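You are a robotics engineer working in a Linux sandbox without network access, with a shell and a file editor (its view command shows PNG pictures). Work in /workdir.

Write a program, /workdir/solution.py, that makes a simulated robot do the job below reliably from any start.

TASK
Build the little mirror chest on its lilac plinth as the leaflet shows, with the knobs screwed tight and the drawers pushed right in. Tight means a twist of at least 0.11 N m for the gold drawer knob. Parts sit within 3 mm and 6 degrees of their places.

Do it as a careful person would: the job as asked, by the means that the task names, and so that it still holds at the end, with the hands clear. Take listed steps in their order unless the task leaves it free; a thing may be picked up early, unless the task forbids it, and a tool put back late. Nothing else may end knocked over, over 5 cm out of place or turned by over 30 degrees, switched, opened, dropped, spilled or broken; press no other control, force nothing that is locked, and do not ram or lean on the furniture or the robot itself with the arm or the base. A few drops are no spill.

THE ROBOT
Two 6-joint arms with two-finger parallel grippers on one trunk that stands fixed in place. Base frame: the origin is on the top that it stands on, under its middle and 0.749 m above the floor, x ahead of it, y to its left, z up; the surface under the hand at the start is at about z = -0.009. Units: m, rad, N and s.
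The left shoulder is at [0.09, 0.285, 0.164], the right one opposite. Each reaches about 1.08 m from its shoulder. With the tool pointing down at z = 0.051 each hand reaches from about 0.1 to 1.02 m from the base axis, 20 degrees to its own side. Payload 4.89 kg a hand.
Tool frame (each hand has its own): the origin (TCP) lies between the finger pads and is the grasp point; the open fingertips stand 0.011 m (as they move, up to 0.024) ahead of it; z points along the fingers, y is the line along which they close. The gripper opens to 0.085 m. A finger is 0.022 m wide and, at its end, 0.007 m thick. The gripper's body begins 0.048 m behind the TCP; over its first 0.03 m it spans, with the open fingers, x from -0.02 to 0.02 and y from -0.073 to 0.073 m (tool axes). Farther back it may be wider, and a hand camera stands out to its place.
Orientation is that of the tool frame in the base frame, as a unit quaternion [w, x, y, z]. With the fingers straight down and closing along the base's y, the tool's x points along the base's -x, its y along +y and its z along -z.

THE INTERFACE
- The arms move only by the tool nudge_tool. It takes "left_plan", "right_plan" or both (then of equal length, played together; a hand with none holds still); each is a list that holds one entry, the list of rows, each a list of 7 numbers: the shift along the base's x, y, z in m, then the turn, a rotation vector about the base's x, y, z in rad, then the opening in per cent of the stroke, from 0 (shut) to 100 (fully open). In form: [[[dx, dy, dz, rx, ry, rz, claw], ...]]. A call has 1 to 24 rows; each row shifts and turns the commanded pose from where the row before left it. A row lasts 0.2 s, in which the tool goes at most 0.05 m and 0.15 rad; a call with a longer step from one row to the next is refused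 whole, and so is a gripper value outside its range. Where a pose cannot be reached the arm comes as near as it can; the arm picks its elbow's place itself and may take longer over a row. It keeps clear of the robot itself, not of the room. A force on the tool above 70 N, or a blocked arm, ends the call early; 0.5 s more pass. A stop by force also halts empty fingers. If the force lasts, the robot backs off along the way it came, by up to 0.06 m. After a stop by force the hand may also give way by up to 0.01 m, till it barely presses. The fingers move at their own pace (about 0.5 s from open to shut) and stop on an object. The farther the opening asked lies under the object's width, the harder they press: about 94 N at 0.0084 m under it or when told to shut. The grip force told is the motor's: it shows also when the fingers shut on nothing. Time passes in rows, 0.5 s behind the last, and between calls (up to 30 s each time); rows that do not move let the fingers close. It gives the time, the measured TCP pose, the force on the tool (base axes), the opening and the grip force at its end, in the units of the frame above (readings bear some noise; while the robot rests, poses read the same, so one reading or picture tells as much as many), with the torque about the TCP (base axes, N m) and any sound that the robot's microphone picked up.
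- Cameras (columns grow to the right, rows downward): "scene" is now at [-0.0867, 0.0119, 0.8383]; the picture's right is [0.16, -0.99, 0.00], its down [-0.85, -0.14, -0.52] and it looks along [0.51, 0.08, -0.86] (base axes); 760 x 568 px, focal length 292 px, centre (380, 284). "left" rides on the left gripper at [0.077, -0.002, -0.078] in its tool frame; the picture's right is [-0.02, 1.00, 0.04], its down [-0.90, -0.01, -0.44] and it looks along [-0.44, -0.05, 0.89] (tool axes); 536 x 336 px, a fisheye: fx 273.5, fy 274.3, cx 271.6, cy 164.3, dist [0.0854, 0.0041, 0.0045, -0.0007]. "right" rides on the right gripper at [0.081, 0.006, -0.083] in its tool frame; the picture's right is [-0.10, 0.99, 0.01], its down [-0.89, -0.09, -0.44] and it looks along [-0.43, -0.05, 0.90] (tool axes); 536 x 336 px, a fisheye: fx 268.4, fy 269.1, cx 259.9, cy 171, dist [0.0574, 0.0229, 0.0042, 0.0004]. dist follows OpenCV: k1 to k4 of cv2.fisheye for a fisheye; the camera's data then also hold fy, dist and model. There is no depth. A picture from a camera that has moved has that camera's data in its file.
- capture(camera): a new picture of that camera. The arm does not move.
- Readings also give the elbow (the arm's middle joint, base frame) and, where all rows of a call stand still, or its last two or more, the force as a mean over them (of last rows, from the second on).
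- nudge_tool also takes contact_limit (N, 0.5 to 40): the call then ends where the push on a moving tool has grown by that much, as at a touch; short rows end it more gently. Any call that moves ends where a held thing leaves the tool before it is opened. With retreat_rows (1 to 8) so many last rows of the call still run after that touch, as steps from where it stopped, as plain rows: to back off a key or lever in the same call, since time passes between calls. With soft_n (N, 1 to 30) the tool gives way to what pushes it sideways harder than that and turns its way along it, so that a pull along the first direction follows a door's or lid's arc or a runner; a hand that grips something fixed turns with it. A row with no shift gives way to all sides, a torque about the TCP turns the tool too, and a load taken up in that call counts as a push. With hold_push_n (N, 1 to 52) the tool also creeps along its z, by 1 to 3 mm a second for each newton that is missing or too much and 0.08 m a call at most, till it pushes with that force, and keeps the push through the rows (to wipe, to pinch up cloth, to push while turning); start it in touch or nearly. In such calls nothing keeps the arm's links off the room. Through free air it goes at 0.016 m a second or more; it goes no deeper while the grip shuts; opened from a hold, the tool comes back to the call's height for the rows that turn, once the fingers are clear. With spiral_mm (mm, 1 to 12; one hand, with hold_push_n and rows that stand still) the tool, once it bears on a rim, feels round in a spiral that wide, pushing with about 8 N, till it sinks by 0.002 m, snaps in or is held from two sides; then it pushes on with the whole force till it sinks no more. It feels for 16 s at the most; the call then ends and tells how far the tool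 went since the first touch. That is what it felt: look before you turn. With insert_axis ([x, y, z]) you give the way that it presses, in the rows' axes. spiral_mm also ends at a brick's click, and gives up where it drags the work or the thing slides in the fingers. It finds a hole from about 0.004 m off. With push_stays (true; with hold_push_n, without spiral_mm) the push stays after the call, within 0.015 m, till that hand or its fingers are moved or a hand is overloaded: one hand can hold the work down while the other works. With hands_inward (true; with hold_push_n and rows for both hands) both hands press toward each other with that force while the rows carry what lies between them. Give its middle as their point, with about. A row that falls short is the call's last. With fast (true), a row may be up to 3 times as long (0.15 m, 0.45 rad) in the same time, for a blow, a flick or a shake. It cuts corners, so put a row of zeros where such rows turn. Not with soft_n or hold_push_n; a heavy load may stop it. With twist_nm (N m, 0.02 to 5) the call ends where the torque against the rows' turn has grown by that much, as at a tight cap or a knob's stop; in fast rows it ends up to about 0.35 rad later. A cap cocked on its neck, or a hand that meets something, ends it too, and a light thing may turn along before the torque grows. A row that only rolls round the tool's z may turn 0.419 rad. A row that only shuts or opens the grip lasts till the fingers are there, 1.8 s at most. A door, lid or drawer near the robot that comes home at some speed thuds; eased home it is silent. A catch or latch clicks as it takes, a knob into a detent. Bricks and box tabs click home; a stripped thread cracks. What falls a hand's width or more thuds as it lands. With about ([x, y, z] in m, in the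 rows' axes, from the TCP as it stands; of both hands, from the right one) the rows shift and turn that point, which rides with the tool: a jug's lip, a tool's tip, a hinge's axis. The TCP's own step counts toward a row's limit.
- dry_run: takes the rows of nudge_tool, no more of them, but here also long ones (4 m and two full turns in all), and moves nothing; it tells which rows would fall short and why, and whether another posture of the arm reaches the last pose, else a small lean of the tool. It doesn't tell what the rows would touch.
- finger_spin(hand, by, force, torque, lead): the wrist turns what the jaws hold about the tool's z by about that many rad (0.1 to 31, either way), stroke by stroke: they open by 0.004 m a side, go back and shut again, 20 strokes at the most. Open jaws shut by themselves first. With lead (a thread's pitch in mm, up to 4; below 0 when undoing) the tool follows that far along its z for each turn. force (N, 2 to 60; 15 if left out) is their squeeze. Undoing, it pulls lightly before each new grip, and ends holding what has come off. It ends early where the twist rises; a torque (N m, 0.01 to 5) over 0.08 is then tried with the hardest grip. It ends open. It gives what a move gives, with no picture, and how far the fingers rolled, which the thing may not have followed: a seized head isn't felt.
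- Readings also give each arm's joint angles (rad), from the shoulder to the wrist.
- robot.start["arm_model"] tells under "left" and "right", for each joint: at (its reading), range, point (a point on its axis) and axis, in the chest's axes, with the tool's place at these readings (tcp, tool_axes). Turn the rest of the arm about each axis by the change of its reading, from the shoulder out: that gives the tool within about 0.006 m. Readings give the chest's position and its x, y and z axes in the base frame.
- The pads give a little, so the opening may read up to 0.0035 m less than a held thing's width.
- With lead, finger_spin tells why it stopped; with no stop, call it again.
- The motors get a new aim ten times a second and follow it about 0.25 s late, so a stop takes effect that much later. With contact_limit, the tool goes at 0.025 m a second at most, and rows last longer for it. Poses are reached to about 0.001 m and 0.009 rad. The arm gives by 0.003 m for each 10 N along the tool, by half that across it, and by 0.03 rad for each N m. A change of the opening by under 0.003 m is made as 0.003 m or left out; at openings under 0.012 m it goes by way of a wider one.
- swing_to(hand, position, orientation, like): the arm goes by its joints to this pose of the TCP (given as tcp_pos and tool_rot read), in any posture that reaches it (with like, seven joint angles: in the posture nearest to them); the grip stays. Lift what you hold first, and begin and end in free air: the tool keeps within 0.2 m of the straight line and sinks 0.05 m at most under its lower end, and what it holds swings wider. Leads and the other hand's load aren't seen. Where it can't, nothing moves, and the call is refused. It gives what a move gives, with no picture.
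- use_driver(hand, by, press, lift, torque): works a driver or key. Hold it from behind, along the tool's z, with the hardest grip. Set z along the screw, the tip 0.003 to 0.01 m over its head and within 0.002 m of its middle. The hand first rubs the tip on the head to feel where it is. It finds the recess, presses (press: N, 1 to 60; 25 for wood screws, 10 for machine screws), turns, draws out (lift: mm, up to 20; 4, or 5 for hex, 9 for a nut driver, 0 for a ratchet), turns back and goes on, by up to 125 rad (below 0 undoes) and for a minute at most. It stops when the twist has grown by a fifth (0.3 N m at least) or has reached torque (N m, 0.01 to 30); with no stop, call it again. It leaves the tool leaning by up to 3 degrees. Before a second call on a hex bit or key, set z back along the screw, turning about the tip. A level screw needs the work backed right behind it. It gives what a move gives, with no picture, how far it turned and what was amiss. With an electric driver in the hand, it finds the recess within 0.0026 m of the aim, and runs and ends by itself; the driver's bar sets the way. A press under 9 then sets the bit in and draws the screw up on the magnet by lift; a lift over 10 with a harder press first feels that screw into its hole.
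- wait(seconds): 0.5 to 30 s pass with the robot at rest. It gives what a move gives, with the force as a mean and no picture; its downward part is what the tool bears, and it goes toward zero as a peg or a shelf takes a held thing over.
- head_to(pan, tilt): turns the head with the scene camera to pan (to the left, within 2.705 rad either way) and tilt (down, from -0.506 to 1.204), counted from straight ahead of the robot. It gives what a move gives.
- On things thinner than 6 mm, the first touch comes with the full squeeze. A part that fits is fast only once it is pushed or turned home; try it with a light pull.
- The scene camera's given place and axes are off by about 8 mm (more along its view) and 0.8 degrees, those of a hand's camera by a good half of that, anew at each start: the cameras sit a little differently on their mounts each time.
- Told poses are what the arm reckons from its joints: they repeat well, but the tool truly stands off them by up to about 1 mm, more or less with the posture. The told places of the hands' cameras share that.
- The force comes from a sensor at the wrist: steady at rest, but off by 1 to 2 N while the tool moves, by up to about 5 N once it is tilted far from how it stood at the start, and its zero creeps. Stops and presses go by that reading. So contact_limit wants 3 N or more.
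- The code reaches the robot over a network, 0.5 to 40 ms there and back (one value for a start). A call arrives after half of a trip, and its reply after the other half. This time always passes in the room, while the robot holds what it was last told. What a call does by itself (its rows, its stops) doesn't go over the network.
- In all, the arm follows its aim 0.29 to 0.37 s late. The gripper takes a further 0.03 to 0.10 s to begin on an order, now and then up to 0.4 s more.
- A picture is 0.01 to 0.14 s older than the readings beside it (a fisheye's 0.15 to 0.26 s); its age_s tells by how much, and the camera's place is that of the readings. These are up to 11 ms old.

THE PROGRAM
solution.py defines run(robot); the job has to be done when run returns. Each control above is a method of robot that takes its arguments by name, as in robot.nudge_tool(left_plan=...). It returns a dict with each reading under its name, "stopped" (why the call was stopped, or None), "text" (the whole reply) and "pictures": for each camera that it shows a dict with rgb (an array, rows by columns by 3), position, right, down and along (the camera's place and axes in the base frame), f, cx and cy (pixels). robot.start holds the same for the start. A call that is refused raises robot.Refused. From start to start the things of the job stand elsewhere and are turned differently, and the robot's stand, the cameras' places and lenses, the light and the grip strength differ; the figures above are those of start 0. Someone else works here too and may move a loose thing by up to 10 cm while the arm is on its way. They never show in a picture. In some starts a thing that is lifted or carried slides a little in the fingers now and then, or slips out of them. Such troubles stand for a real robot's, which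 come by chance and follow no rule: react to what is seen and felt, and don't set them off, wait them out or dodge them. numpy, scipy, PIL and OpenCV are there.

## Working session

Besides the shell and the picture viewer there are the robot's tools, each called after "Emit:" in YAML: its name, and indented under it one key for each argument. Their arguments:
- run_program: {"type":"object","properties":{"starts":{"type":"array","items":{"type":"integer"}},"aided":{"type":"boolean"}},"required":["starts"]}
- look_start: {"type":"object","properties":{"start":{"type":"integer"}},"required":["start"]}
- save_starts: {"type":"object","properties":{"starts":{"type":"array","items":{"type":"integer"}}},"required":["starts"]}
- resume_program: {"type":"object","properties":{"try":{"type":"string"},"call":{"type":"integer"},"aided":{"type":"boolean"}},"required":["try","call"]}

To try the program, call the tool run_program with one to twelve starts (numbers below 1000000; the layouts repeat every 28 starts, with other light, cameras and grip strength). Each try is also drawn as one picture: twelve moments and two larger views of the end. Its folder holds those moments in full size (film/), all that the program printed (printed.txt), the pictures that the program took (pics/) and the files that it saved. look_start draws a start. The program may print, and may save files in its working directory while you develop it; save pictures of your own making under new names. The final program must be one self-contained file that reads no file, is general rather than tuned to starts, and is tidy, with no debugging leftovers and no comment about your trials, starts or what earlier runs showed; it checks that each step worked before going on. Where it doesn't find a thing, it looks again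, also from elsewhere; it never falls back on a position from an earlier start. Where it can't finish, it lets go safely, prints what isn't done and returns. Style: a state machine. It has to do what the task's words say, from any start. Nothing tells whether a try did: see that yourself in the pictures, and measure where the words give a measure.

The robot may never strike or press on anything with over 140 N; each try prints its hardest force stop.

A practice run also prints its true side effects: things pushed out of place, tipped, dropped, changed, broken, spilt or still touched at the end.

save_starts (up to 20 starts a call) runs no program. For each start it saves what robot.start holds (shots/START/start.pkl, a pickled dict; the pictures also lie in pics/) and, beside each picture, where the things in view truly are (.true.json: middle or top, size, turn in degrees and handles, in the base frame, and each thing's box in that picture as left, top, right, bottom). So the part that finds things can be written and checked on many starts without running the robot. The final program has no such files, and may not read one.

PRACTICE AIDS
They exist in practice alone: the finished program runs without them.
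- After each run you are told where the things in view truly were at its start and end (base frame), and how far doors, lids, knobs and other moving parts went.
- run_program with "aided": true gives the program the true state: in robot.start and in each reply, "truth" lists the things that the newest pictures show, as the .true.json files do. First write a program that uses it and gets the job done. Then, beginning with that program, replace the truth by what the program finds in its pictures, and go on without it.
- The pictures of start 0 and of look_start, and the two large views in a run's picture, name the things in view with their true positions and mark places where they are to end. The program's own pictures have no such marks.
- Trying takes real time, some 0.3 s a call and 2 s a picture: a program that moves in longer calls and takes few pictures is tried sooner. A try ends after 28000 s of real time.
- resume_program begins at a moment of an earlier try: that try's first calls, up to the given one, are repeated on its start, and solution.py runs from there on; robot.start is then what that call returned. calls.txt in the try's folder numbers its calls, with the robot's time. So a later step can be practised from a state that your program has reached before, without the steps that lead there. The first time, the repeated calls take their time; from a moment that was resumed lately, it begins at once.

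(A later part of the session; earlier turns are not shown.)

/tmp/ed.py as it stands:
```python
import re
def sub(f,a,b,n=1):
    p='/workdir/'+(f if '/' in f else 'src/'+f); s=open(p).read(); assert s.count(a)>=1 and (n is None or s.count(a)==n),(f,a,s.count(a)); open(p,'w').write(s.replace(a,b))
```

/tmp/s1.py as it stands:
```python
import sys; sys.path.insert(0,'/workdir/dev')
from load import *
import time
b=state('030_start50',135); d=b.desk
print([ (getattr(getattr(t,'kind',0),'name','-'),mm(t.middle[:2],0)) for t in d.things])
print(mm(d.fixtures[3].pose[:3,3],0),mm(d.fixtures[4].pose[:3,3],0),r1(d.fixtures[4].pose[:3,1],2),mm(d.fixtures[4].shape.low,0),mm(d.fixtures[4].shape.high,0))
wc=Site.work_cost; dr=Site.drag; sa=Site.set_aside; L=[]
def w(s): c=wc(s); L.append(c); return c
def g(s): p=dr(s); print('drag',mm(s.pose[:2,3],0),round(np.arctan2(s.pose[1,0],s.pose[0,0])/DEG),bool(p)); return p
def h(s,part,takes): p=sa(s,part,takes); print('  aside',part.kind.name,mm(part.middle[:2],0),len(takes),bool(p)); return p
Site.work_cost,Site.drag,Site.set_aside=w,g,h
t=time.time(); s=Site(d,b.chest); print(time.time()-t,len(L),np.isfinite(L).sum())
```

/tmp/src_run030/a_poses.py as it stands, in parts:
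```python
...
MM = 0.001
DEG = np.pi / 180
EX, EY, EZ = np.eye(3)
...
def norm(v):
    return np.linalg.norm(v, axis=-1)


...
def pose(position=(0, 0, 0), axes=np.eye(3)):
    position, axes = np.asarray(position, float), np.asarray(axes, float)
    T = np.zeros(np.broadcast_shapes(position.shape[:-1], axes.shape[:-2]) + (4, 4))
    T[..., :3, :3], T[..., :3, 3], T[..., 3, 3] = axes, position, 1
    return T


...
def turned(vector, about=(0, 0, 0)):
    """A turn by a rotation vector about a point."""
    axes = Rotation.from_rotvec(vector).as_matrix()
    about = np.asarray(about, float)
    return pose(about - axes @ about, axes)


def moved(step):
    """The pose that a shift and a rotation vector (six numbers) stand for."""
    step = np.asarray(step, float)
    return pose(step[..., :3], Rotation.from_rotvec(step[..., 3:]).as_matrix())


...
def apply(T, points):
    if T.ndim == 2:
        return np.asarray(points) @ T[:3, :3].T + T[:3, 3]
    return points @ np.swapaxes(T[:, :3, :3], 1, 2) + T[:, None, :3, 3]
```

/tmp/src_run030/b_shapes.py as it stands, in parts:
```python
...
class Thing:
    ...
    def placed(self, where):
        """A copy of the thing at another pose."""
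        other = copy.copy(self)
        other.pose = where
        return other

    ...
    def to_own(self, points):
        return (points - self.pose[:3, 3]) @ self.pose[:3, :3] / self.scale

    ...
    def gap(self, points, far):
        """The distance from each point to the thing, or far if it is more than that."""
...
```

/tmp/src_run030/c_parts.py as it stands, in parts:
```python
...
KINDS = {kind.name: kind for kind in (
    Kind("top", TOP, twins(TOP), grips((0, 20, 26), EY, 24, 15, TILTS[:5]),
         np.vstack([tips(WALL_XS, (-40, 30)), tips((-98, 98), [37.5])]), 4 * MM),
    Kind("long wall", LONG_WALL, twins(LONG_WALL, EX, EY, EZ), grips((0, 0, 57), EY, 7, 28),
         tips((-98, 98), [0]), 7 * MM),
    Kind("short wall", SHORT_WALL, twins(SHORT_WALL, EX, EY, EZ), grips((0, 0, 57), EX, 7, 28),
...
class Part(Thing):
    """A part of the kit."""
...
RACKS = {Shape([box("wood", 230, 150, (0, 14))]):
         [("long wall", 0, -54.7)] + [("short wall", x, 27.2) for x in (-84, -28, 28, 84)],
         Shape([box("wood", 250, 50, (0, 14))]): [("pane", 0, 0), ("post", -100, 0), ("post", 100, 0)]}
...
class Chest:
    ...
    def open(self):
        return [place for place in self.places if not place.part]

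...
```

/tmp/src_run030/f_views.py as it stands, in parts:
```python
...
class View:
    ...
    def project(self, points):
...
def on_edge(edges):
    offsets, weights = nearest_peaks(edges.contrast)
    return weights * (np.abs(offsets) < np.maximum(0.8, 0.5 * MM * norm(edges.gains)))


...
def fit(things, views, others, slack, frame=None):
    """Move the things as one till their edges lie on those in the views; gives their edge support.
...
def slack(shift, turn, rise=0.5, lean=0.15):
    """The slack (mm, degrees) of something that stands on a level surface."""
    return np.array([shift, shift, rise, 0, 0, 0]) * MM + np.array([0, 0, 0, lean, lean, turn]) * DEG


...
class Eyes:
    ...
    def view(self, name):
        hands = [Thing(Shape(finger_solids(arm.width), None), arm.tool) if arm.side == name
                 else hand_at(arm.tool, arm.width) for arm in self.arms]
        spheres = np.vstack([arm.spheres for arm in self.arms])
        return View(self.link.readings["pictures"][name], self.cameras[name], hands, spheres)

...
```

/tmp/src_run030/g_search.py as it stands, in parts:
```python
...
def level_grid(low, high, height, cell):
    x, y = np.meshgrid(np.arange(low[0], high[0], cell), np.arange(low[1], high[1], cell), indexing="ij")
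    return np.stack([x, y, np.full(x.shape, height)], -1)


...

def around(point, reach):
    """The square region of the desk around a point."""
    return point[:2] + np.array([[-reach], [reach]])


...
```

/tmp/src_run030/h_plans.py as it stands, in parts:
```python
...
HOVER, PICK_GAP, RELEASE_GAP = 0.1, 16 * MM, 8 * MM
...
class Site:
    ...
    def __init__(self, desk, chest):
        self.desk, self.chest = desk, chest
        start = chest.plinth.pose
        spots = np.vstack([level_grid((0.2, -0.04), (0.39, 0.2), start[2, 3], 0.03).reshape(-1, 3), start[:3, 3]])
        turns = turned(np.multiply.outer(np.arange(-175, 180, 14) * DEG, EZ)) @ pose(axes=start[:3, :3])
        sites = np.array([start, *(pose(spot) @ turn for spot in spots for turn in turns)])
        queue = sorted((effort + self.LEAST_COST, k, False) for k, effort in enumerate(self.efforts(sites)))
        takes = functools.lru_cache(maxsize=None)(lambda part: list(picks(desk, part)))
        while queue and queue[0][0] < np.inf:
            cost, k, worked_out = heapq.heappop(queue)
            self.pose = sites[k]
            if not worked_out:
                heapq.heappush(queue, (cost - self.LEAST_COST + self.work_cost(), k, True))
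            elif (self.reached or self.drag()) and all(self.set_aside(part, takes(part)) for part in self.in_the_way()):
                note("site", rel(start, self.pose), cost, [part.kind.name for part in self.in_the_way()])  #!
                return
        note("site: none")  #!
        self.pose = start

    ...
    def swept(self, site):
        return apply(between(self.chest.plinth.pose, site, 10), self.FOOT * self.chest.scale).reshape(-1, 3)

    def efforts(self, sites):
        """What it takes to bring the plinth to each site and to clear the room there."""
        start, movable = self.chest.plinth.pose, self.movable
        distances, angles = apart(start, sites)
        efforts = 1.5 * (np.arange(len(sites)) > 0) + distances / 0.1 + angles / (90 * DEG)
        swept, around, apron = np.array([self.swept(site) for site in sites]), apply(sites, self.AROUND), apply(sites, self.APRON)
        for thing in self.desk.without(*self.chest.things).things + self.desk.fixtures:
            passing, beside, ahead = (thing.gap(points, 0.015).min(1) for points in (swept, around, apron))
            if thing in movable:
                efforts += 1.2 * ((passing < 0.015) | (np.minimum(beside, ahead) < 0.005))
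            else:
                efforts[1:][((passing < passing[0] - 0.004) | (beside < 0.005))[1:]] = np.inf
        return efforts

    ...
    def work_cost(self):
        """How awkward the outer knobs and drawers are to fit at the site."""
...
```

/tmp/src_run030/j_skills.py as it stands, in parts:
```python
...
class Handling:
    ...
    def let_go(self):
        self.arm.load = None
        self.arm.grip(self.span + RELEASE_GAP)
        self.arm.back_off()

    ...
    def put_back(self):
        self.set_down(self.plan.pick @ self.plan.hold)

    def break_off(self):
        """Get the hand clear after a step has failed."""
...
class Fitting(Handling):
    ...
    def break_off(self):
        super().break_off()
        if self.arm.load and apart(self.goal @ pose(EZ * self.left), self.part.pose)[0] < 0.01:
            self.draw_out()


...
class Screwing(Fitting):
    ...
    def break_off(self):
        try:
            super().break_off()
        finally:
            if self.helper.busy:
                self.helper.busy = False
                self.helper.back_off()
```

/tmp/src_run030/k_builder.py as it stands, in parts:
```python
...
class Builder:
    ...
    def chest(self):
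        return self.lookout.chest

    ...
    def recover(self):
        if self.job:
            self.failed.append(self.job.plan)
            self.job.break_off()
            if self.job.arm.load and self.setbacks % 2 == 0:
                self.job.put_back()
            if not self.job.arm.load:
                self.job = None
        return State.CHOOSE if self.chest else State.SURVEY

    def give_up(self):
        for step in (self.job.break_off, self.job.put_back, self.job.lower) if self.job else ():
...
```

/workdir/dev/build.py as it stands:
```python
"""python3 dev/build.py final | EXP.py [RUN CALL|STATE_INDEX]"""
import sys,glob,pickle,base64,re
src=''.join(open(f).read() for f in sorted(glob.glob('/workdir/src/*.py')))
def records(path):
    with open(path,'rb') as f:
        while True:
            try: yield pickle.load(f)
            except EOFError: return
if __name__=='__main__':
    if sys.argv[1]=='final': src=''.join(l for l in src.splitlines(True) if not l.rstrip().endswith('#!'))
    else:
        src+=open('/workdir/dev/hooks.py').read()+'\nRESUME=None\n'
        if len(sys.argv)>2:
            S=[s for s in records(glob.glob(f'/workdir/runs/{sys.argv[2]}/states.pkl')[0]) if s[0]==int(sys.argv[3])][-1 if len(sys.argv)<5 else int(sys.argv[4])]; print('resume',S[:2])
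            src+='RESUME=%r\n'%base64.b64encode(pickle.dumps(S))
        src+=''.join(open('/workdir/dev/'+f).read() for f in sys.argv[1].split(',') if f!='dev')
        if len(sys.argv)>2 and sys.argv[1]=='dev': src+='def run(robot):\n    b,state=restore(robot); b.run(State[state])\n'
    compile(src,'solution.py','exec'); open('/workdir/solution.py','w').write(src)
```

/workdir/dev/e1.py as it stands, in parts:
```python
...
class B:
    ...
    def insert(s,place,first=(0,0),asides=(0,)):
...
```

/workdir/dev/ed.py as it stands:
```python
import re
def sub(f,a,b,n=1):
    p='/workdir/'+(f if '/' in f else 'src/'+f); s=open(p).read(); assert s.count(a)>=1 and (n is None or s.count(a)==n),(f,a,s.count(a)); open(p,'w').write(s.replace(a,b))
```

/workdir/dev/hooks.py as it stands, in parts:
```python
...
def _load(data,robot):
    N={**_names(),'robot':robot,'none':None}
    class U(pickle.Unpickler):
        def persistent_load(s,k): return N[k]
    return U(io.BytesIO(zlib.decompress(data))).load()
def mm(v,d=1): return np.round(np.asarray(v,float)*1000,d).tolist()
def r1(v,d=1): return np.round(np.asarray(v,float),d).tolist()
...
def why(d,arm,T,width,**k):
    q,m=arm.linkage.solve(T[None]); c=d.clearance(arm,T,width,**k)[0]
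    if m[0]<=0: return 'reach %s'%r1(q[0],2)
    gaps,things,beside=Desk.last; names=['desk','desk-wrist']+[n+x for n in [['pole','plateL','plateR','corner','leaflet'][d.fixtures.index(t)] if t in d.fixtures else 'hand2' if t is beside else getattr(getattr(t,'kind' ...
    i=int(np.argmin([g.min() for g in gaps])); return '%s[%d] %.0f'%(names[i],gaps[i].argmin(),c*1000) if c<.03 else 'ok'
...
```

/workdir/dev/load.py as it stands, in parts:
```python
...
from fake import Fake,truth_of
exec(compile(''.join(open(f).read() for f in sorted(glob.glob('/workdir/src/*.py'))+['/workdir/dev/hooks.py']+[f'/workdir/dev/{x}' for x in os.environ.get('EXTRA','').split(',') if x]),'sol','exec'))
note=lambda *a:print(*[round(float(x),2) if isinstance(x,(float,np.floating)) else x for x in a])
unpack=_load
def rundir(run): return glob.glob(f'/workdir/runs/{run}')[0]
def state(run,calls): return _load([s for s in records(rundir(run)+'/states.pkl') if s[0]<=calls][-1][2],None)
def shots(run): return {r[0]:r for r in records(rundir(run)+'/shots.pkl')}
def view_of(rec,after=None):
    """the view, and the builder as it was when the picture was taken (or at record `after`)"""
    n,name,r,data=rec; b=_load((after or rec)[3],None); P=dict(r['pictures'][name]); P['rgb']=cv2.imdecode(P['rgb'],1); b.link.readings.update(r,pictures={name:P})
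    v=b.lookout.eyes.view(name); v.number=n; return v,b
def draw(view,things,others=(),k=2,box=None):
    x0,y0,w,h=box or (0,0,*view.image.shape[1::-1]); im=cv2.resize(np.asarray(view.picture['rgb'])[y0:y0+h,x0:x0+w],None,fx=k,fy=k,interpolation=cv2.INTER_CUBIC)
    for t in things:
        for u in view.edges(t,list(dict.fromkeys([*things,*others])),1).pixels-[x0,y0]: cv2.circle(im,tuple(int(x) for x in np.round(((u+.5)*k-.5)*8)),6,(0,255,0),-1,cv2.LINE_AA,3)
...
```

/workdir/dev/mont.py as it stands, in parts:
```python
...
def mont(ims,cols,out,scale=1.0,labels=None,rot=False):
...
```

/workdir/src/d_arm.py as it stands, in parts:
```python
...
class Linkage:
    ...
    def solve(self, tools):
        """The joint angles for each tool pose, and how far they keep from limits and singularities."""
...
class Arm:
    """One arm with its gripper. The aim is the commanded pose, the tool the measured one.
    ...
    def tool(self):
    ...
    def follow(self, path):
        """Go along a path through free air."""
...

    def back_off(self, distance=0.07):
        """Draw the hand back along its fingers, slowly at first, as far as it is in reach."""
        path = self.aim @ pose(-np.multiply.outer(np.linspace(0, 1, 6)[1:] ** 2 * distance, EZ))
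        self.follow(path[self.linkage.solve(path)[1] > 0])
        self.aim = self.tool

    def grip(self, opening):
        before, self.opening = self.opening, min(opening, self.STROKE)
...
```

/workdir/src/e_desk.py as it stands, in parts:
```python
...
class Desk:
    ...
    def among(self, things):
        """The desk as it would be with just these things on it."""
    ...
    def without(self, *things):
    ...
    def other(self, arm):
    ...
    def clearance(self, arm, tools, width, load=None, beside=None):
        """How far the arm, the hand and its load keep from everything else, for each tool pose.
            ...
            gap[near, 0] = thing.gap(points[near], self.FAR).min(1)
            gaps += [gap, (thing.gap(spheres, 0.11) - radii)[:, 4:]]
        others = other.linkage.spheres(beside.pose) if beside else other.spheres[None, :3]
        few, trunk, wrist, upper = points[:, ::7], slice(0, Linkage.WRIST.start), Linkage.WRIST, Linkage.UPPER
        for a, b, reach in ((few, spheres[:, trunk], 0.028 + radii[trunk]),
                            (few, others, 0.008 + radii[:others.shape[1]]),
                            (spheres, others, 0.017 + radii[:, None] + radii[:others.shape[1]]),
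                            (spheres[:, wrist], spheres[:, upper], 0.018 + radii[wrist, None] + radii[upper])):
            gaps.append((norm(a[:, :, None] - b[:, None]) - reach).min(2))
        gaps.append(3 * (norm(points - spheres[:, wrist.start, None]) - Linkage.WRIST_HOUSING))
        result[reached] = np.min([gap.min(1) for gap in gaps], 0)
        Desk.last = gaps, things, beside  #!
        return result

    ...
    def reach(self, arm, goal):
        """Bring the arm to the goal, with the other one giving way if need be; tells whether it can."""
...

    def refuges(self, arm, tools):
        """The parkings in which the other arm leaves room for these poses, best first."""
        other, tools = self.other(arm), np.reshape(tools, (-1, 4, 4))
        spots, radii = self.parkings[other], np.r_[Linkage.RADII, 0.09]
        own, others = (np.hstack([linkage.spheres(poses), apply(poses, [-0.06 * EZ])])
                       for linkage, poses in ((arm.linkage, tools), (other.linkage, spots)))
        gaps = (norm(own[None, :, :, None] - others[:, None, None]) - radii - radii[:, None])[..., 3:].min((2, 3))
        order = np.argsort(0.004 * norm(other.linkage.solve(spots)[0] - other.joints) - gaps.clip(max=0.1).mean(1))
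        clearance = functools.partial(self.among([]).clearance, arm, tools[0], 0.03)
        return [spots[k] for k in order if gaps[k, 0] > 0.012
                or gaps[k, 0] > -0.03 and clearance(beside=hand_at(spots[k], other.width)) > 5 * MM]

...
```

```bash
cd /workdir; python3 - <<'E'
import sys; sys.path.insert(0,'dev')
from ed import sub
sub('dev/hooks.py','''    return U(io.BytesIO(zlib.decompress(data))).load()
''','''    b=U(io.BytesIO(zlib.decompress(data))).load()
    for t in b.desk.things: t.shape=next((s for s in RACKS if np.allclose(s.high,t.shape.high)),t.shape)
    return b
''')
E
sed -i 's/,135)/,84)/' /tmp/s1.py; python3 /tmp/s1.py | tail -n +3| awk 'NR<24{print} {l=$0} END{print NR, l}'; cd dev; python3 top.py 030_start50:84
```

```text
site: none
6.988597869873047 34 0
2 6.988597869873047 34 0
```

View /workdir/my/v.png

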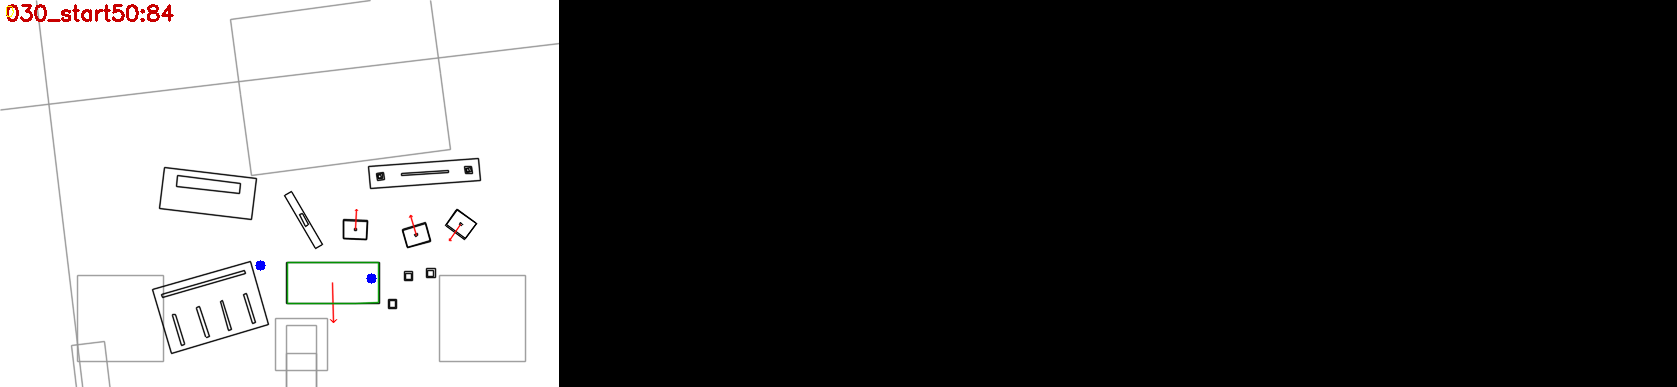

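```bash
cd /workdir; cat > /tmp/s2.py <<'E'
import sys; sys.path.insert(0,'/workdir/dev')
from load import *
b=state('030_start50',84); d=b.desk; s=b.site; start=b.chest.plinth.pose
fixed=[t for t in d.without(*b.chest.things).things+d.fixtures if t not in s.movable]
for x in (.2,.23,.26,.29,.32):
  for y in (-.07,-.04,-.01,.02,.05,.08,.11):
    out=[]
    for a in np.arange(-175,180,14):
        s.pose=pose((x,y,start[2,3]))@turned(EZ*a*DEG)@pose(axes=start[:3,:3])
        foot=min(t.gap(apply(s.pose,s.FOOT),.1).min() for t in fixed)
        if foot<.01: continue
        c=s.work_cost()
        if c<np.inf: out.append('%d: c%.1f p%d b%d'%(np.arctan2(s.pose[1,0],s.pose[0,0])/DEG,c,1000*min(t.gap(s.swept(s.pose),.1).min() for t in fixed),1000*min(t.gap(apply(s.pose,s.AROUND),.1).min() for t in fixed)))
    print(x,y,' | '.join(out))
E
time python3 /tmp/s2.py | cut -c1-260; grep site runs/fake22/log.txt
```

```text
0.2 -0.07 137: c8.2 p16 b-15 | 151: c10.6 p18 b0
0.2 -0.04 
0.2 -0.01 43: c8.5 p-5 b-4
0.2 0.02 15: c13.9 p-3 b-11 | 43: c7.9 p-8 b-21
0.2 0.05 15: c12.3 p-1 b-5 | 29: c9.5 p-5 b-9 | 43: c7.7 p-9 b-21
0.2 0.08 
0.2 0.11 
0.23 -0.07 151: c9.4 p38 b10 | 165: c10.9 p43 b5
0.23 -0.04 151: c10.2 p28 b-5
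0.23 -0.01 15: c19.7 p9 b9 | 43: c10.7 p3 b14
0.23 0.02 15: c17.1 p10 b12
0.23 0.05 15: c10.4 p5 b-5 | 29: c8.5 p7 b-5
0.23 0.08 
0.23 0.11 
0.26 -0.07 165: c9.0 p19 b-6 | 179: c9.7 p39 b-5
0.26 -0.04 165: c10.8 p41 b-6
0.26 -0.01 
0.26 0.02 29: c11.7 p17 b-12
0.26 0.05 1: c13.6 p2 b-5
0.26 0.08 
0.26 0.11 
0.29 -0.07 179: c8.8 p22 b-18 | -166: c15.9 p24 b-15
0.29 -0.04 
0.29 -0.01 
0.29 0.02 
0.29 0.05 -40: c16.5 p9 b-37 | 1: c17.4 p8 b-25 | 15: c11.7 p9 b-31
0.29 0.08 
0.29 0.11 
0.32 -0.07 
0.32 -0.04 
0.32 -0.01 
0.32 0.02 
0.32 0.05 
0.32 0.08 
0.32 0.11 
   92 #87 site [-94.0, 86.0, 0.0, 0.0, 0.0, 105.0] 22.78 ['drawer', 'rail', 'rail']
real	2m3.030s
user	2m1.372s
sys	0m0.859s
```

```bash
cd /workdir; python3 - <<'E'
import sys; sys.path.insert(0,'dev')
from ed import sub
sub('h_plans.py','level_grid((0.2, -0.04), (0.39, 0.2)','level_grid((0.2, -0.1), (0.39, 0.2)')
sub('h_plans.py','''                efforts[1:][((passing < passing[0] - 0.004) | (beside < 0.005))[1:]] = np.inf
''','''                efforts += np.where(passing < passing[0] - 0.006, np.inf, 400 * (0.005 - beside).clip(0))
''')
E
python3 /tmp/s1.py | tail -n +3| awk 'NR<24{print} {l=$0} END{print NR, l}'; cat dev/fake.py; cat dev/fakes.sh; ls shots | wc -l
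```

```text
drag [200.0, -100.0] 137 True
  aside drawer [268.0, -125.0] 339 True
  aside rail [290.0, -6.0] 84 True
  aside drawer [268.0, -125.0] 339 True
site [26.9, 56.6, 0.0, 0.1, -0.0, -133.0] 14.36 ['drawer', 'rail', 'drawer']
45.61961841583252 126 10
6 45.61961841583252 126 10
"""Kinematic stand-in for the robot: python3 dev/fake.py START..."""
import os; os.environ['OMP_NUM_THREADS']='1'
import pickle,json,sys,glob,runpy,os,numpy as np
from scipy.spatial.transform import Rotation
def truth_of(s):
    T=[]
    for f in sorted(glob.glob(f'/workdir/shots/{s}/pics/*.true.json'))[::-1]:
        for t in json.load(open(f))['things']:
            if not any(t['name']==u['name'] and t['centre']==u['centre'] for u in T): T.append(t)
    return T
class Fake:
    class Refused(Exception): pass
    def __init__(s,start,G):
        s.start=pickle.load(open(f'/workdir/shots/{start}/start.pkl','rb')); s.start['truth']=truth_of(start); s.r=dict(s.start); s.G=G; s.calls=0; s.pics=0
        s.L={h:G['Linkage'](s.start['arm_model'][h],s.start['chest position']) for h in('left','right')}
    def out(s): s.calls+=1; return {k:v for k,v in s.r.items() if k not in('pictures','arm_model')}
    def nudge_tool(s,**k):
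        for h in s.L:
            for row in k.get(h+'_plan',[[]])[0]:
                assert len(k[h+'_plan'][0])<=24 and np.linalg.norm(row[:3])<=.05 and np.linalg.norm(row[3:6])<=.15,row
                s.r[h+'_tcp_pos']=np.array(s.r[h+'_tcp_pos'])+row[:3]; R=Rotation.from_rotvec(row[3:6])*Rotation.from_quat(np.roll(s.r[h+'_tool_rot'],-1)); s.r[h+'_tool_rot']=np.roll(R.as_quat(),1)
                q,m=s.L[h].solve(s.G['pose'](s.r[h+'_tcp_pos'],R.as_matrix())[None]); q=np.insert(q[0],2,0)
                assert m[0]>-.05 and np.abs(q-s.r[h+'_joint angles']).max()<.8,(m,q)
                s.r[h+'_joint angles']=q; s.r[h+'_grip_width']=max(row[6]*.000853,min(s.floor(h),s.r[h+'_grip_width'])); s.r[h+'_wrist_force']=[0,0,k.get('hold_push_n',0)]; s.r['time']+=.2
        s.r['time']+=.5; return s.out()
    def wait(s,seconds): s.r['time']+=seconds; return s.out()
    def head_to(s,**k): return s.out()
    def capture(s,camera): s.pics+=1; return dict(pictures={camera:s.start['pictures'][camera]},stopped=None)
def stubs(G,f,start):
    from types import SimpleNamespace as N
    g=N(**G); T=truth_of(start); t=[t for t in T if 'plinth' in t['name']][0]; sc=t['size'][0]/.21
    things=[g.Thing(g.PLINTH,g.true_pose(t),sc)]+[g.Part(g.KINDS[n],g.true_pose(t),sc) for t in T for k,n in g.TRUE.items() if k in t['name']]
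    by={p.kind.name:p for p in things[1:]}; lw=by['long wall']; side=np.sign(lw.to_own(by['short wall'].middle)[1]); W,P=g.RACKS
    things+=[g.Thing(W,lw.at(0,side*54.7,-5)@g.turned(g.EZ*np.pi*(side<0)),sc),g.Thing(P,by['pane'].at(0,0,-5),sc)]
    rng=np.random.default_rng(int(start))
    while sum(t.shape is g.KNOB for t in things)<3:
        k=g.Part(g.KINDS['knob'],g.pose((rng.uniform(.2,.42),rng.uniform(-.3,0),things[0].pose[2,3])),sc)
        if not g.overlaps(k,things,-.035): things.append(k)
    def sightings(models,views,desk,*a):
        return [(1.,t.placed(t.pose)) for t in things if t.shape is models[0].shape and not g.overlaps(t,[o for o in desk.things if o.shape is t.shape],0)]
    G.update(sightings=sightings,fit=lambda *a,**k:np.ones(50),edge_support=lambda *a:np.ones(50),colour_share=lambda *a:1.,calibrate=lambda p,v:setattr(p,'pose',things[0].pose) or np.zeros(len(v)),likely_spots=lambda *a:[(1,things[0].pose)],best_views=lambda t,v,*a:v[:1],seen_share=lambda *a:1.)
    room=G['find_room']; e=g.Eyes(g.Link(f),[g.Arm(g.Link(f),s) for s in g.SIDES]); v=e.view('scene'); G['find_room']=lambda view,h:room(v,h)
    def floor(h):
        j=G['_S']['b'].job
        return j.span if j and j.arm.side==h and G['_S'].get('state') in('FETCH','DELIVER','RECOVER') else 0
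    f.floor=floor; n=[0]
    def wrench(s): n[0]+=1; return np.r_[0,n[0]*2.,n[0]*2.,0,0,.3*(s.arm.opening<s.arm.span)]
    g.Screwing.wrench=wrench; g.Eyes.look=G['_look']
if __name__=='__main__':
    import time,traceback
    for st in sys.argv[1:]:
        d=f'/workdir/runs/fake{st}'; os.system(f'rm -rf {d}; mkdir -p {d}'); os.chdir(d); G={}; exec(compile(open('/workdir/solution.py').read(),'/workdir/solution.py','exec'),G); t0=time.time()
        f=Fake(st,G)
        try: stubs(G,f,st); G['run'](f)
        except Exception: print(traceback.format_exc(-3))
        print('start',st,'t',round(f.r['time']),'calls',f.calls,'pics',f.pics,'cpu',round(time.time()-t0))
#!/bin/bash
# run the stand-in on several starts, two at a time
cd /workdir; python3 dev/build.py dev
echo "$@" | tr ' ' '\n' | xargs -P2 -I{} sh -c 'python3 dev/fake.py {} > /tmp/f{}.txt 2>&1'
for s in "$@"; do echo "$(tail -1 /tmp/f$s.txt) | $(grep -h ' plan ' runs/fake$s/log.txt | awk '$4=="Handling"{printf "%s ",$5} $4=="Dragging"{printf "DRAG "}') | $(head -n -1 /tmp/f$s.txt | uniq -c | cut -c7-62 | tr '\n' ';')"; done
28
```

```bash
cd /workdir; grep -n -E " #78[3-9] | #79[0-2] " runs/030_start17/log.txt | cut -c1-520 | head -24; python3 - <<'E'
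import sys; sys.path.insert(0,'/workdir/dev')
from load import *
for s in records(rundir('030_start17')+'/states.pkl'):
    if 780<s[0]<792:
        b=unpack(s[2],None); d=b.desk
        for a in d.arms: print(s[:2],a.side,mm(a.tool[:3,3],0),r1(a.tool[:3,2],2),r1(a.joints,2),mm(a.width),why(d,a,a.tool,a.width,beside=d.other(a).hand))
E
```

```text
357: 1344 #784 == CHECK
358: 1346 #787    said: right hand out of reach, approached as far as the arm can: row 1 (row 1: the arm would meet the robot's body; short by 0.024 m and 0.0 rad)
359: 1346 #787 TROUBLE the right arm fell short of its aim
360: 1346 #787 == RECOVER
361: 1347 #789 == CHOOSE
362: 1347 #789 plan Screwing knob right 5.62 tilt 55.0
363: 1347 #789 == FETCH
364: 1352 #791    said: right hand out of reach, approached as far as the arm can: row 1 (row 1: the arm would meet the robot's body; short by 0.026 m and 0.0 rad)
365: 1352 #791 TROUBLE the right arm fell short of its aim
366: 1352 #791 == RECOVER
(784, 'CHECK') left [198.0, 101.0, 147.0] [-0.0, -0.0, -1.0] [0.76, -0.3, 2.35, 2.05, 1.57, -0.45] 0.0 ok
(784, 'CHECK') right [195.0, -5.0, 85.0] [0.26, 0.7, -0.66] [0.73, 0.33, 2.79, 3.9, 1.21, -1.24] 37.1 wrist-self[2] -3
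(787, 'RECOVER') left [199.0, 101.0, 146.0] [-0.0, -0.0, -1.0] [0.76, -0.3, 2.35, 2.05, 1.57, -0.46] 0.0 ok
(787, 'RECOVER') right [195.0, -5.0, 91.0] [0.26, 0.71, -0.66] [0.73, 0.29, 2.79, 3.86, 1.21, -1.24] 37.1 wrist-self[2] -3
(789, 'CHOOSE') left [199.0, 101.0, 146.0] [-0.0, -0.0, -1.0] [0.76, -0.3, 2.35, 2.05, 1.57, -0.45] 0.0 ok
(789, 'CHOOSE') right [195.0, -5.0, 91.0] [0.26, 0.71, -0.66] [0.73, 0.29, 2.79, 3.86, 1.21, -1.24] 45.2 wrist-self[2] -3
(789, 'FETCH') left [199.0, 101.0, 146.0] [-0.0, -0.0, -1.0] [0.76, -0.3, 2.35, 2.05, 1.57, -0.45] 0.0 ok
(789, 'FETCH') right [195.0, -5.0, 91.0] [0.26, 0.71, -0.66] [0.73, 0.29, 2.79, 3.86, 1.21, -1.24] 45.2 wrist-self[2] -3
(791, 'RECOVER') left [225.0, 177.0, 586.0] [0.04, -0.02, -1.0] [0.5, -0.35, 1.19, 0.89, 1.57, 0.0] 0.0 ok
(791, 'RECOVER') right [195.0, -6.0, 92.0] [0.26, 0.71, -0.66] [0.73, 0.28, 2.79, 3.85, 1.21, -1.24] 38.1 wrist-self[2] -3
```

```bash
cd /workdir; python3 - <<'E'
import sys; sys.path.insert(0,'dev')
from ed import sub
sub('d_arm.py','''    def back_off(self, distance=0.07):
        """Draw the hand back along its fingers, slowly at first, as far as it is in reach."""
        path = self.aim @ pose(-np.multiply.outer(np.linspace(0, 1, 6)[1:] ** 2 * distance, EZ))
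        self.follow(path[self.linkage.solve(path)[1] > 0])
        self.aim = self.tool

''','')
sub('e_desk.py','''            gaps.append((norm(a[:, :, None] - b[:, None]) - reach).min(2))
''','''            gap = (norm(a[:, :, None] - b[:, None]) - reach).min(2)
            gaps.append(np.minimum(gap, 10 * gap))
''')
sub('e_desk.py','''    def refuges(self, arm, tools):''','''    def back_off(self, arm):
        """Draw the hand back along its fingers, slowly at first, as far as the robot and the room allow."""
        path = arm.aim @ pose(-np.multiply.outer(np.linspace(0, 1, 7)[1:] ** 1.7 * 0.07, EZ))
        gaps = self.among([]).clearance(arm, [arm.aim, *path], arm.width, beside=self.other(arm).hand)
        arm.follow(path[np.minimum.accumulate(gaps[1:]) >= min(gaps[0], 2 * MM)])
        arm.aim = arm.tool

    def loosen(self, arm):
        """Edge the arm out of a tight spot by small steps."""
        load = arm.load and arm.load.placed(arm.hold)
        for _ in range(6):
            tools = [arm.aim, *arm.aim @ moved(self.chance.uniform(-5, 5, (60, 6)) * Arm.RESOLUTION)]
            best = self.clearance(arm, tools, arm.width, load, self.other(arm).hand).clip(max=0.012).argmax()
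            if best == 0:
                break
            arm.follow([tools[best]])

    def refuges(self, arm, tools):''')
sub('j_skills.py','''        self.arm.grip(self.span + RELEASE_GAP)
        self.arm.back_off()''','''        self.arm.grip(self.span + RELEASE_GAP)
        self.desk.back_off(self.arm)''')
sub('j_skills.py','self.arm.back_off()','self.desk.back_off(self.arm)')
sub('j_skills.py','        arm.back_off()','        self.desk.back_off(arm)')
sub('j_skills.py','self.helper.back_off()','self.desk.back_off(self.helper)')
sub('k_builder.py','''            self.job.break_off()
            if self.job.arm.load and self.setbacks % 2 == 0:
                self.job.put_back()
            if not self.job.arm.load:
                self.job = None
''','''            self.job.break_off()
        for arm in self.desk.arms:
            self.desk.loosen(arm)
        if self.job and self.job.arm.load and self.setbacks % 2 == 0:
            self.job.put_back()
        if self.job and not self.job.arm.load:
            self.job = None
''')
E
grep -n -E "post" runs/030_start10/log.txt | cut -c1-200 | head -24; awk '/plan Seating post/{f=1} /plan Seating pane/{f=0} f' runs/030_start10/log.txt | grep -E "load|==" | cut -c1-100
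```

```text
14:  110 #85  in rack post 0.78
15:  110 #85  in rack post 0.84
521: 2253 #1272 plan Seating post right 3.17 tilt 0.0
523: 2260 #1275   part post 0.91 139 0.91 [-0.3, 0.3, -0.0, 0.0, -0.0, 0.3]
538: 2298 #1303   seated? post 1 0.8 0.1 0.0 [0.0, -0.1, 0.0, 0.0, -0.0, -0.0]
540: 2298 #1303 plan Seating post right 3.28 tilt 0.0
542: 2313 #1308   part post 0.8 138 0.8 [0.1, 0.2, 0.0, -0.0, 0.0, -0.1]
558: 2352 #1338   seated? post 1 0.84 0.1 0.1 [-0.0, 0.1, 0.1, -0.1, 0.1, -0.0]
 2253 #1272 == FETCH
 2270 #1282 == DELIVER
 2282 #1289   load 0.88 2 [0.6, -0.2, -0.1, -0.1, -0.1, 0.0]
 2288 #1296   load 0.73 2 [-0.1, 0.0, 0.1, -0.2, -0.0, 0.0]
 2297 #1301 == CHECK
 2298 #1303 == CHOOSE
 2298 #1303 == FETCH
 2323 #1315 == DELIVER
 2333 #1321   load 0.78 2 [0.1, 0.0, -0.3, -0.1, 0.0, -0.0]
 2340 #1328   load 0.75 2 [0.0, -0.2, -0.3, 0.1, 0.0, -0.0]
 2352 #1336 == CHECK
 2352 #1338 == CHOOSE
```

```bash
cd /workdir; cat > /tmp/po.py <<'E'
import sys; sys.path.insert(0,'/workdir/dev')
from load import *
S=shots(sys.argv[1]); ims=[]; L=[]
for n in S:
    if int(sys.argv[2])<=n<=int(sys.argv[3]):
        v,b=view_of(S[n]); p=b.job.part; c=v.project(p.middle); x,y=int(np.clip(c[0]-90,0,536-180)),int(np.clip(c[1]-100,0,336-200))
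        ims.append(draw(v,[],k=2,box=(x,y,180,200))); L.append(n)
mont(ims[:12],6,'my/v.png',.72,L)
E
python3 /tmp/po.py 030_start10 1272 1338
```

```text
(no output)
```

View /workdir/my/v.png

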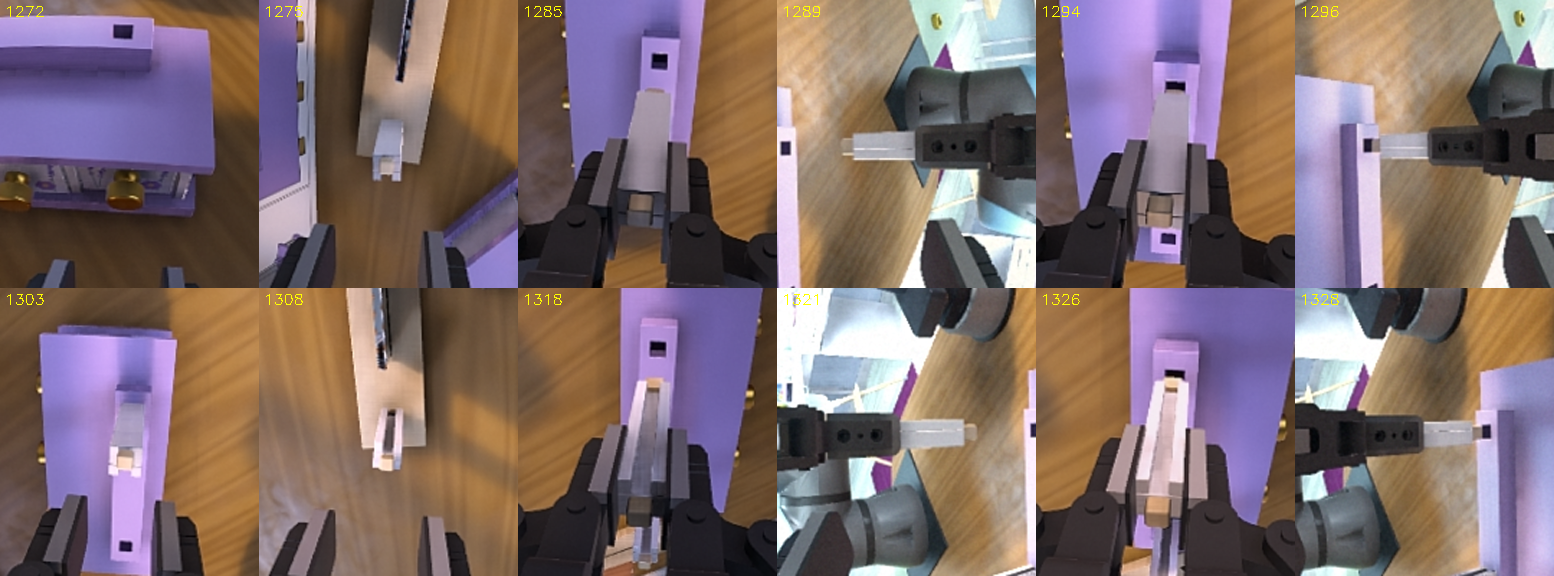

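```bash
cd /workdir; cat > /tmp/po2.py <<'E'
import sys; sys.path.insert(0,'/workdir/dev')
from load import *
import re
data=[]
for d in sorted(glob.glob('runs/030_*')+glob.glob('runs/025_*')):
    log=open(d+'/log.txt').read().split('\n'); S=None; on=False; cur=None
    for l in log:
        if ' plan ' in l:
            on='Seating post' in l
            if on: cur=dict(run=d[5:],hover=None,load=[],seated=None); data.append(cur); S=S or shots(d[5:]); K=sorted(S)
        if on:
            n=int(l.split()[1][1:]) if l else 0
            if ' part post' in l: cur['hover']=(S[n],S[K[K.index(n)+1]])
            if ' load ' in l and n in S and K.index(n)+1<len(K): cur['load'].append(([S[k] for k in K[K.index(n)+1-int(l.split()[4]):K.index(n)+1]],S[K[K.index(n)+1]]))
            if 'seated? post 1' in l: cur['seated']=S[n]
pickle.dump(data,open('/tmp/posts.pkl','wb')); print(len(data))
E
python3 /tmp/po2.py; cat > /tmp/po3.py <<'E'
import sys; sys.path.insert(0,'/workdir/dev')
from load import *
def four(p,views,others,fr):
    out=[]
    for k in range(4):
        q=Part(KINDS['post'],p.pose@turned(EZ*k*np.pi/2),p.scale); s=fit([q],views,others,fr); out.append((s-.45).sum())
    return ' '.join('%4.0f'%x for x in [out[0]]+[o-out[0] for o in out[1:]])
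for c in pickle.load(open('/tmp/posts.pkl','rb')):
    if not c['load']: continue
    try: v,b=view_of(c['hover'][0])
    except Exception as e: print(c['run'],e); continue
    p=b.job.part; face=np.round(np.arctan2(*p.to_own(v.eye)[1::-1])/DEG); line='%s %4d | '%(c['run'],face)+four(p,[v],b.desk.without(p).things,slack(3,3,1,.7))
    recs,after=c['load'][0]; v,b=view_of(recs[0],after); a=b.job.arm; p=b.job.part.placed(a.tool@a.hold)
    line+=' | '+four(p,[v],b.chest.things,slack(1,1,1,1))
    if c['seated']:
        v,b=view_of(c['seated']); p=b.job.part; line+=' | '+four(p,[v],b.desk.without(p).things,slack(1.5,1,1,1))
    print(line)
E
python3 /tmp/po3.py
```

```text
29
025_start0   86 |   49  -33  -18  -15 |   40  -26  -10  -13 |   34  -34  -10   -5
025_start0   86 |   48  -37  -15  -13 |   52  -24  -14  -16 |  108  -68  -50  -51
025_start1 -174 |   57  -21  -39  -16 |   48  -14  -32   17 |   59  -26  -42  -22
025_start1  -84 |  119  -73  -71  -97 |   97  -41  -45  -47 |   93  -56  -42  -68
025_start3   91 |   54  -41   -9  -12 |   43  -31  -13  -15 |   52  -43   -3  -18
025_start3  -90 |   44  -10   -5  -32 |   50  -16  -16  -31 |   53  -18  -14  -18
025_start39 -176 |   45  -17  -40  -19 |   42  -19  -41  -19 |   59  -20  -43  -19
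025_start39  -86 |   55  -15  -15  -49 |   39  -15  -15  -19 |   62  -22  -21  -35
025_start41 -177 |   47  -17  -39  -18 |   43  -15  -40  -18 |   25  -15  -40   -8
025_start41 -177 |   43  -14  -32  -13 |   34  -15  -36  -14 |   38  -18  -42  -15
030_start10  176 |   64  -16  -38  -19 |   52  -13  -36  -14 |   49  -22  -37  -26
030_start10  176 |   49  -12   50  -13 |   32   -2   42   -1 |   54  -14   39  -15
030_start14   88 |   48  -20  -12   -6 |   48  -16  -10   -6 |   67  -46  -24  -23
030_start14   -3 |   79  -59  -40  -57 |   78  -51  -51  -60 |   90  -56  -41  -61
030_start15  -90 |   48  -10  -13  -36 |   47  -16   -7  -45 |   65  -21  -18  -38
030_start16  177 |   59  -19  -38  -20 |   46  -19  -25  -15 |   58  -15  -35  -15
030_start16   -3 |   93  -60  -45  -60 |   79  -47  -38  -45 |   98  -60  -45  -59
030_start19 -174 |   56  -20  -34   20 |   41   -4  -33   25 |   54  -18  -44    5
030_start19    6 |   98  -53  -46  -60 |   79  -52  -41  -52 |   91  -36  -52  -58
030_start20  178 |   44   15  -20    1 |   39   11  -21    2 |   37   17  -25    1
030_start20   -1 |   76  -59  -39  -56 |   93  -58  -45  -54 |   95  -58  -42  -54
030_start21  179 |   52  -19  -33  -17 |   44  -16  -35  -17 |   48  -17  -39  -17
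030_start21   -1 |   82  -56  -39  -53 |   75  -44  -34  -48 |   89  -65  -46  -65
030_start24 -176 |   48  -17  -40  -18 |   44  -16  -42  -18 |   39  -12  -40  -10
030_start24 -176 |   54  -12  -42  -17 |   20  -11  -38  -13 |   29  -17  -47  -19
030_start9  179 |   42  -12  -29  -12 |   38  -12  -32  -13 |   39  -12  -38  -11
030_start9   -1 |   85  -59  -40  -62 |   51  -30  -23  -33 |   71  -50  -46  -52
```

```bash
cd /workdir; cat > /tmp/po4.py <<'E'
import sys; sys.path.insert(0,'/workdir/dev')
from load import *
D=[c for c in pickle.load(open('/tmp/posts.pkl','rb')) if c['load']]; ims=[];L=[]
for i in (2,17,19,4):
    c=D[i]
    for rec in (c['hover'][0],c['load'][0][0][0],c['seated']):
        v,b=view_of(rec); p=b.job.part; u=v.project(p.middle); x,y=int(np.clip(u[0]-45,0,536-90)),int(np.clip(u[1]-55,0,336-130))
        ims.append(draw(v,[],k=3,box=(x,y,90,130))); L.append('%s %d'%(c['run'][9:],rec[0]))
mont(ims,6,'my/v.png',.95,L)
E
python3 /tmp/po4.py
```

```text
(no output)
```

View /workdir/my/v.png

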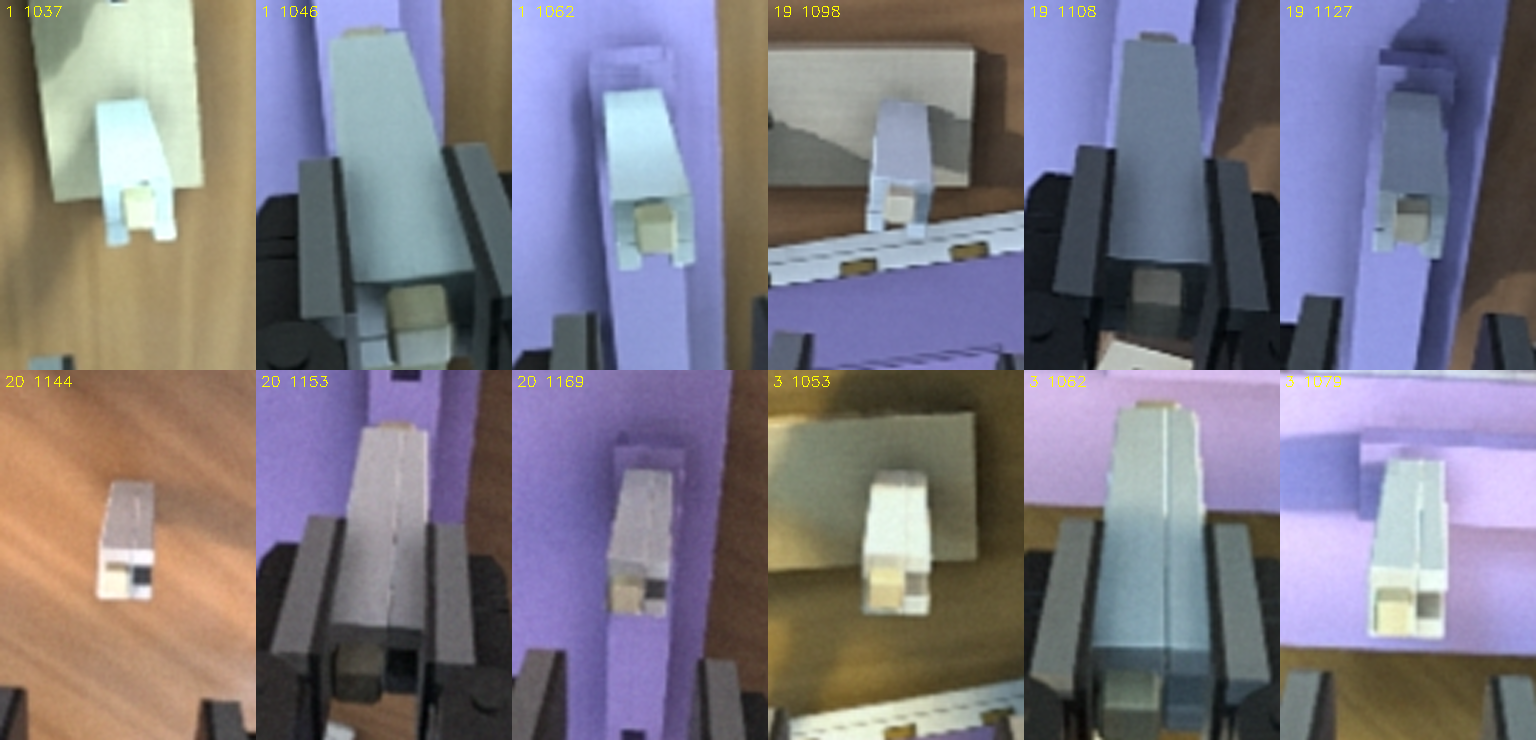

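```bash
cd /workdir; python3 - <<'E'
import sys; sys.path.insert(0,'dev')
from ed import sub
sub('g_search.py','''def around(point, reach):''','''def groove_support(post, view, others):
    """How surely the view shows both lips of a post's groove; in between if it can't tell."""
    edges = view.edges(post, others, 2)
    x, y, _ = post.to_own(edges.points).T / MM
    lips = [on_edge(edges)[np.hypot(x - 8, y - side) < 1.2] for side in (-3.1, 3.1)]
    ahead, aside, _ = post.to_own(view.eye)
    return min(map(np.mean, lips)) if min(map(len, lips)) > 8 and ahead > abs(aside) else 0.4


def around(point, reach):''')
E
cat > /tmp/po5.py <<'E'
import sys; sys.path.insert(0,'/workdir/dev')
from load import *
def test(p,v,others):
    k=int(np.round(np.arctan2(*p.to_own(v.eye)[1::-1])/(np.pi/2)))%4
    q=Part(KINDS['post'],p.pose@turned(EZ*k*np.pi/2),p.scale); fit([q],[v],others,slack(1.5,2,1,.7)); return k,round(groove_support(q,v,others),2)
R={k:[] for k in range(4)}
for i,c in enumerate([c for c in pickle.load(open('/tmp/posts.pkl','rb')) if c['load']]):
    v,b=view_of(c['hover'][0]); p=b.job.part; out=[test(p,v,b.desk.without(p).things)]
    for recs,after in c['load'][:1]:
        for rec in recs:
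            v,b=view_of(rec,after); a=b.job.arm; out.append(test(b.job.part.placed(a.tool@a.hold),v,b.chest.things))
    if c['seated']: v,b=view_of(c['seated']); p=b.job.part; out.append(test(p,v,b.desk.without(p).things))
    for k,s in out: R[(k-{11:2,19:1}.get(i,0))%4].append(s)
for k in R: print(k,sorted(R[k]))
E
python3 /tmp/po5.py
```

```text
0 [0.31, 0.69, 0.72, 0.87, 0.88, 0.9, 0.9, 0.92, 0.94, 0.94, 0.94, 0.94, 0.94, 0.94, 0.94, 0.94, 0.95, 0.96, 0.96, 0.96, 0.97, 0.97, 0.98, 0.98, 0.98, 0.98]
1 [0.0, 0.02, 0.02, 0.02, 0.03, 0.04, 0.05, 0.06, 0.08, 0.09, 0.09, 0.1, 0.14, 0.15, 0.16, 0.17, 0.17, 0.25, 0.26]
2 [0.01, 0.01, 0.02, 0.02, 0.02, 0.02, 0.02, 0.02, 0.02, 0.02, 0.02, 0.03, 0.03, 0.03, 0.03, 0.03, 0.04, 0.04, 0.04, 0.05, 0.06, 0.06, 0.07, 0.07, 0.08, 0.08, 0.08, 0.08, 0.1, 0.11, 0.11, 0.12, 0.12, 0.14, 0.15, 0.16, 0.25]
3 [0.01, 0.01, 0.01, 0.02, 0.02, 0.03, 0.03, 0.03, 0.04, 0.05, 0.06, 0.07, 0.08, 0.08, 0.08, 0.1, 0.1, 0.11, 0.11, 0.12, 0.14, 0.14, 0.16, 0.22, 0.22, 0.26]
```

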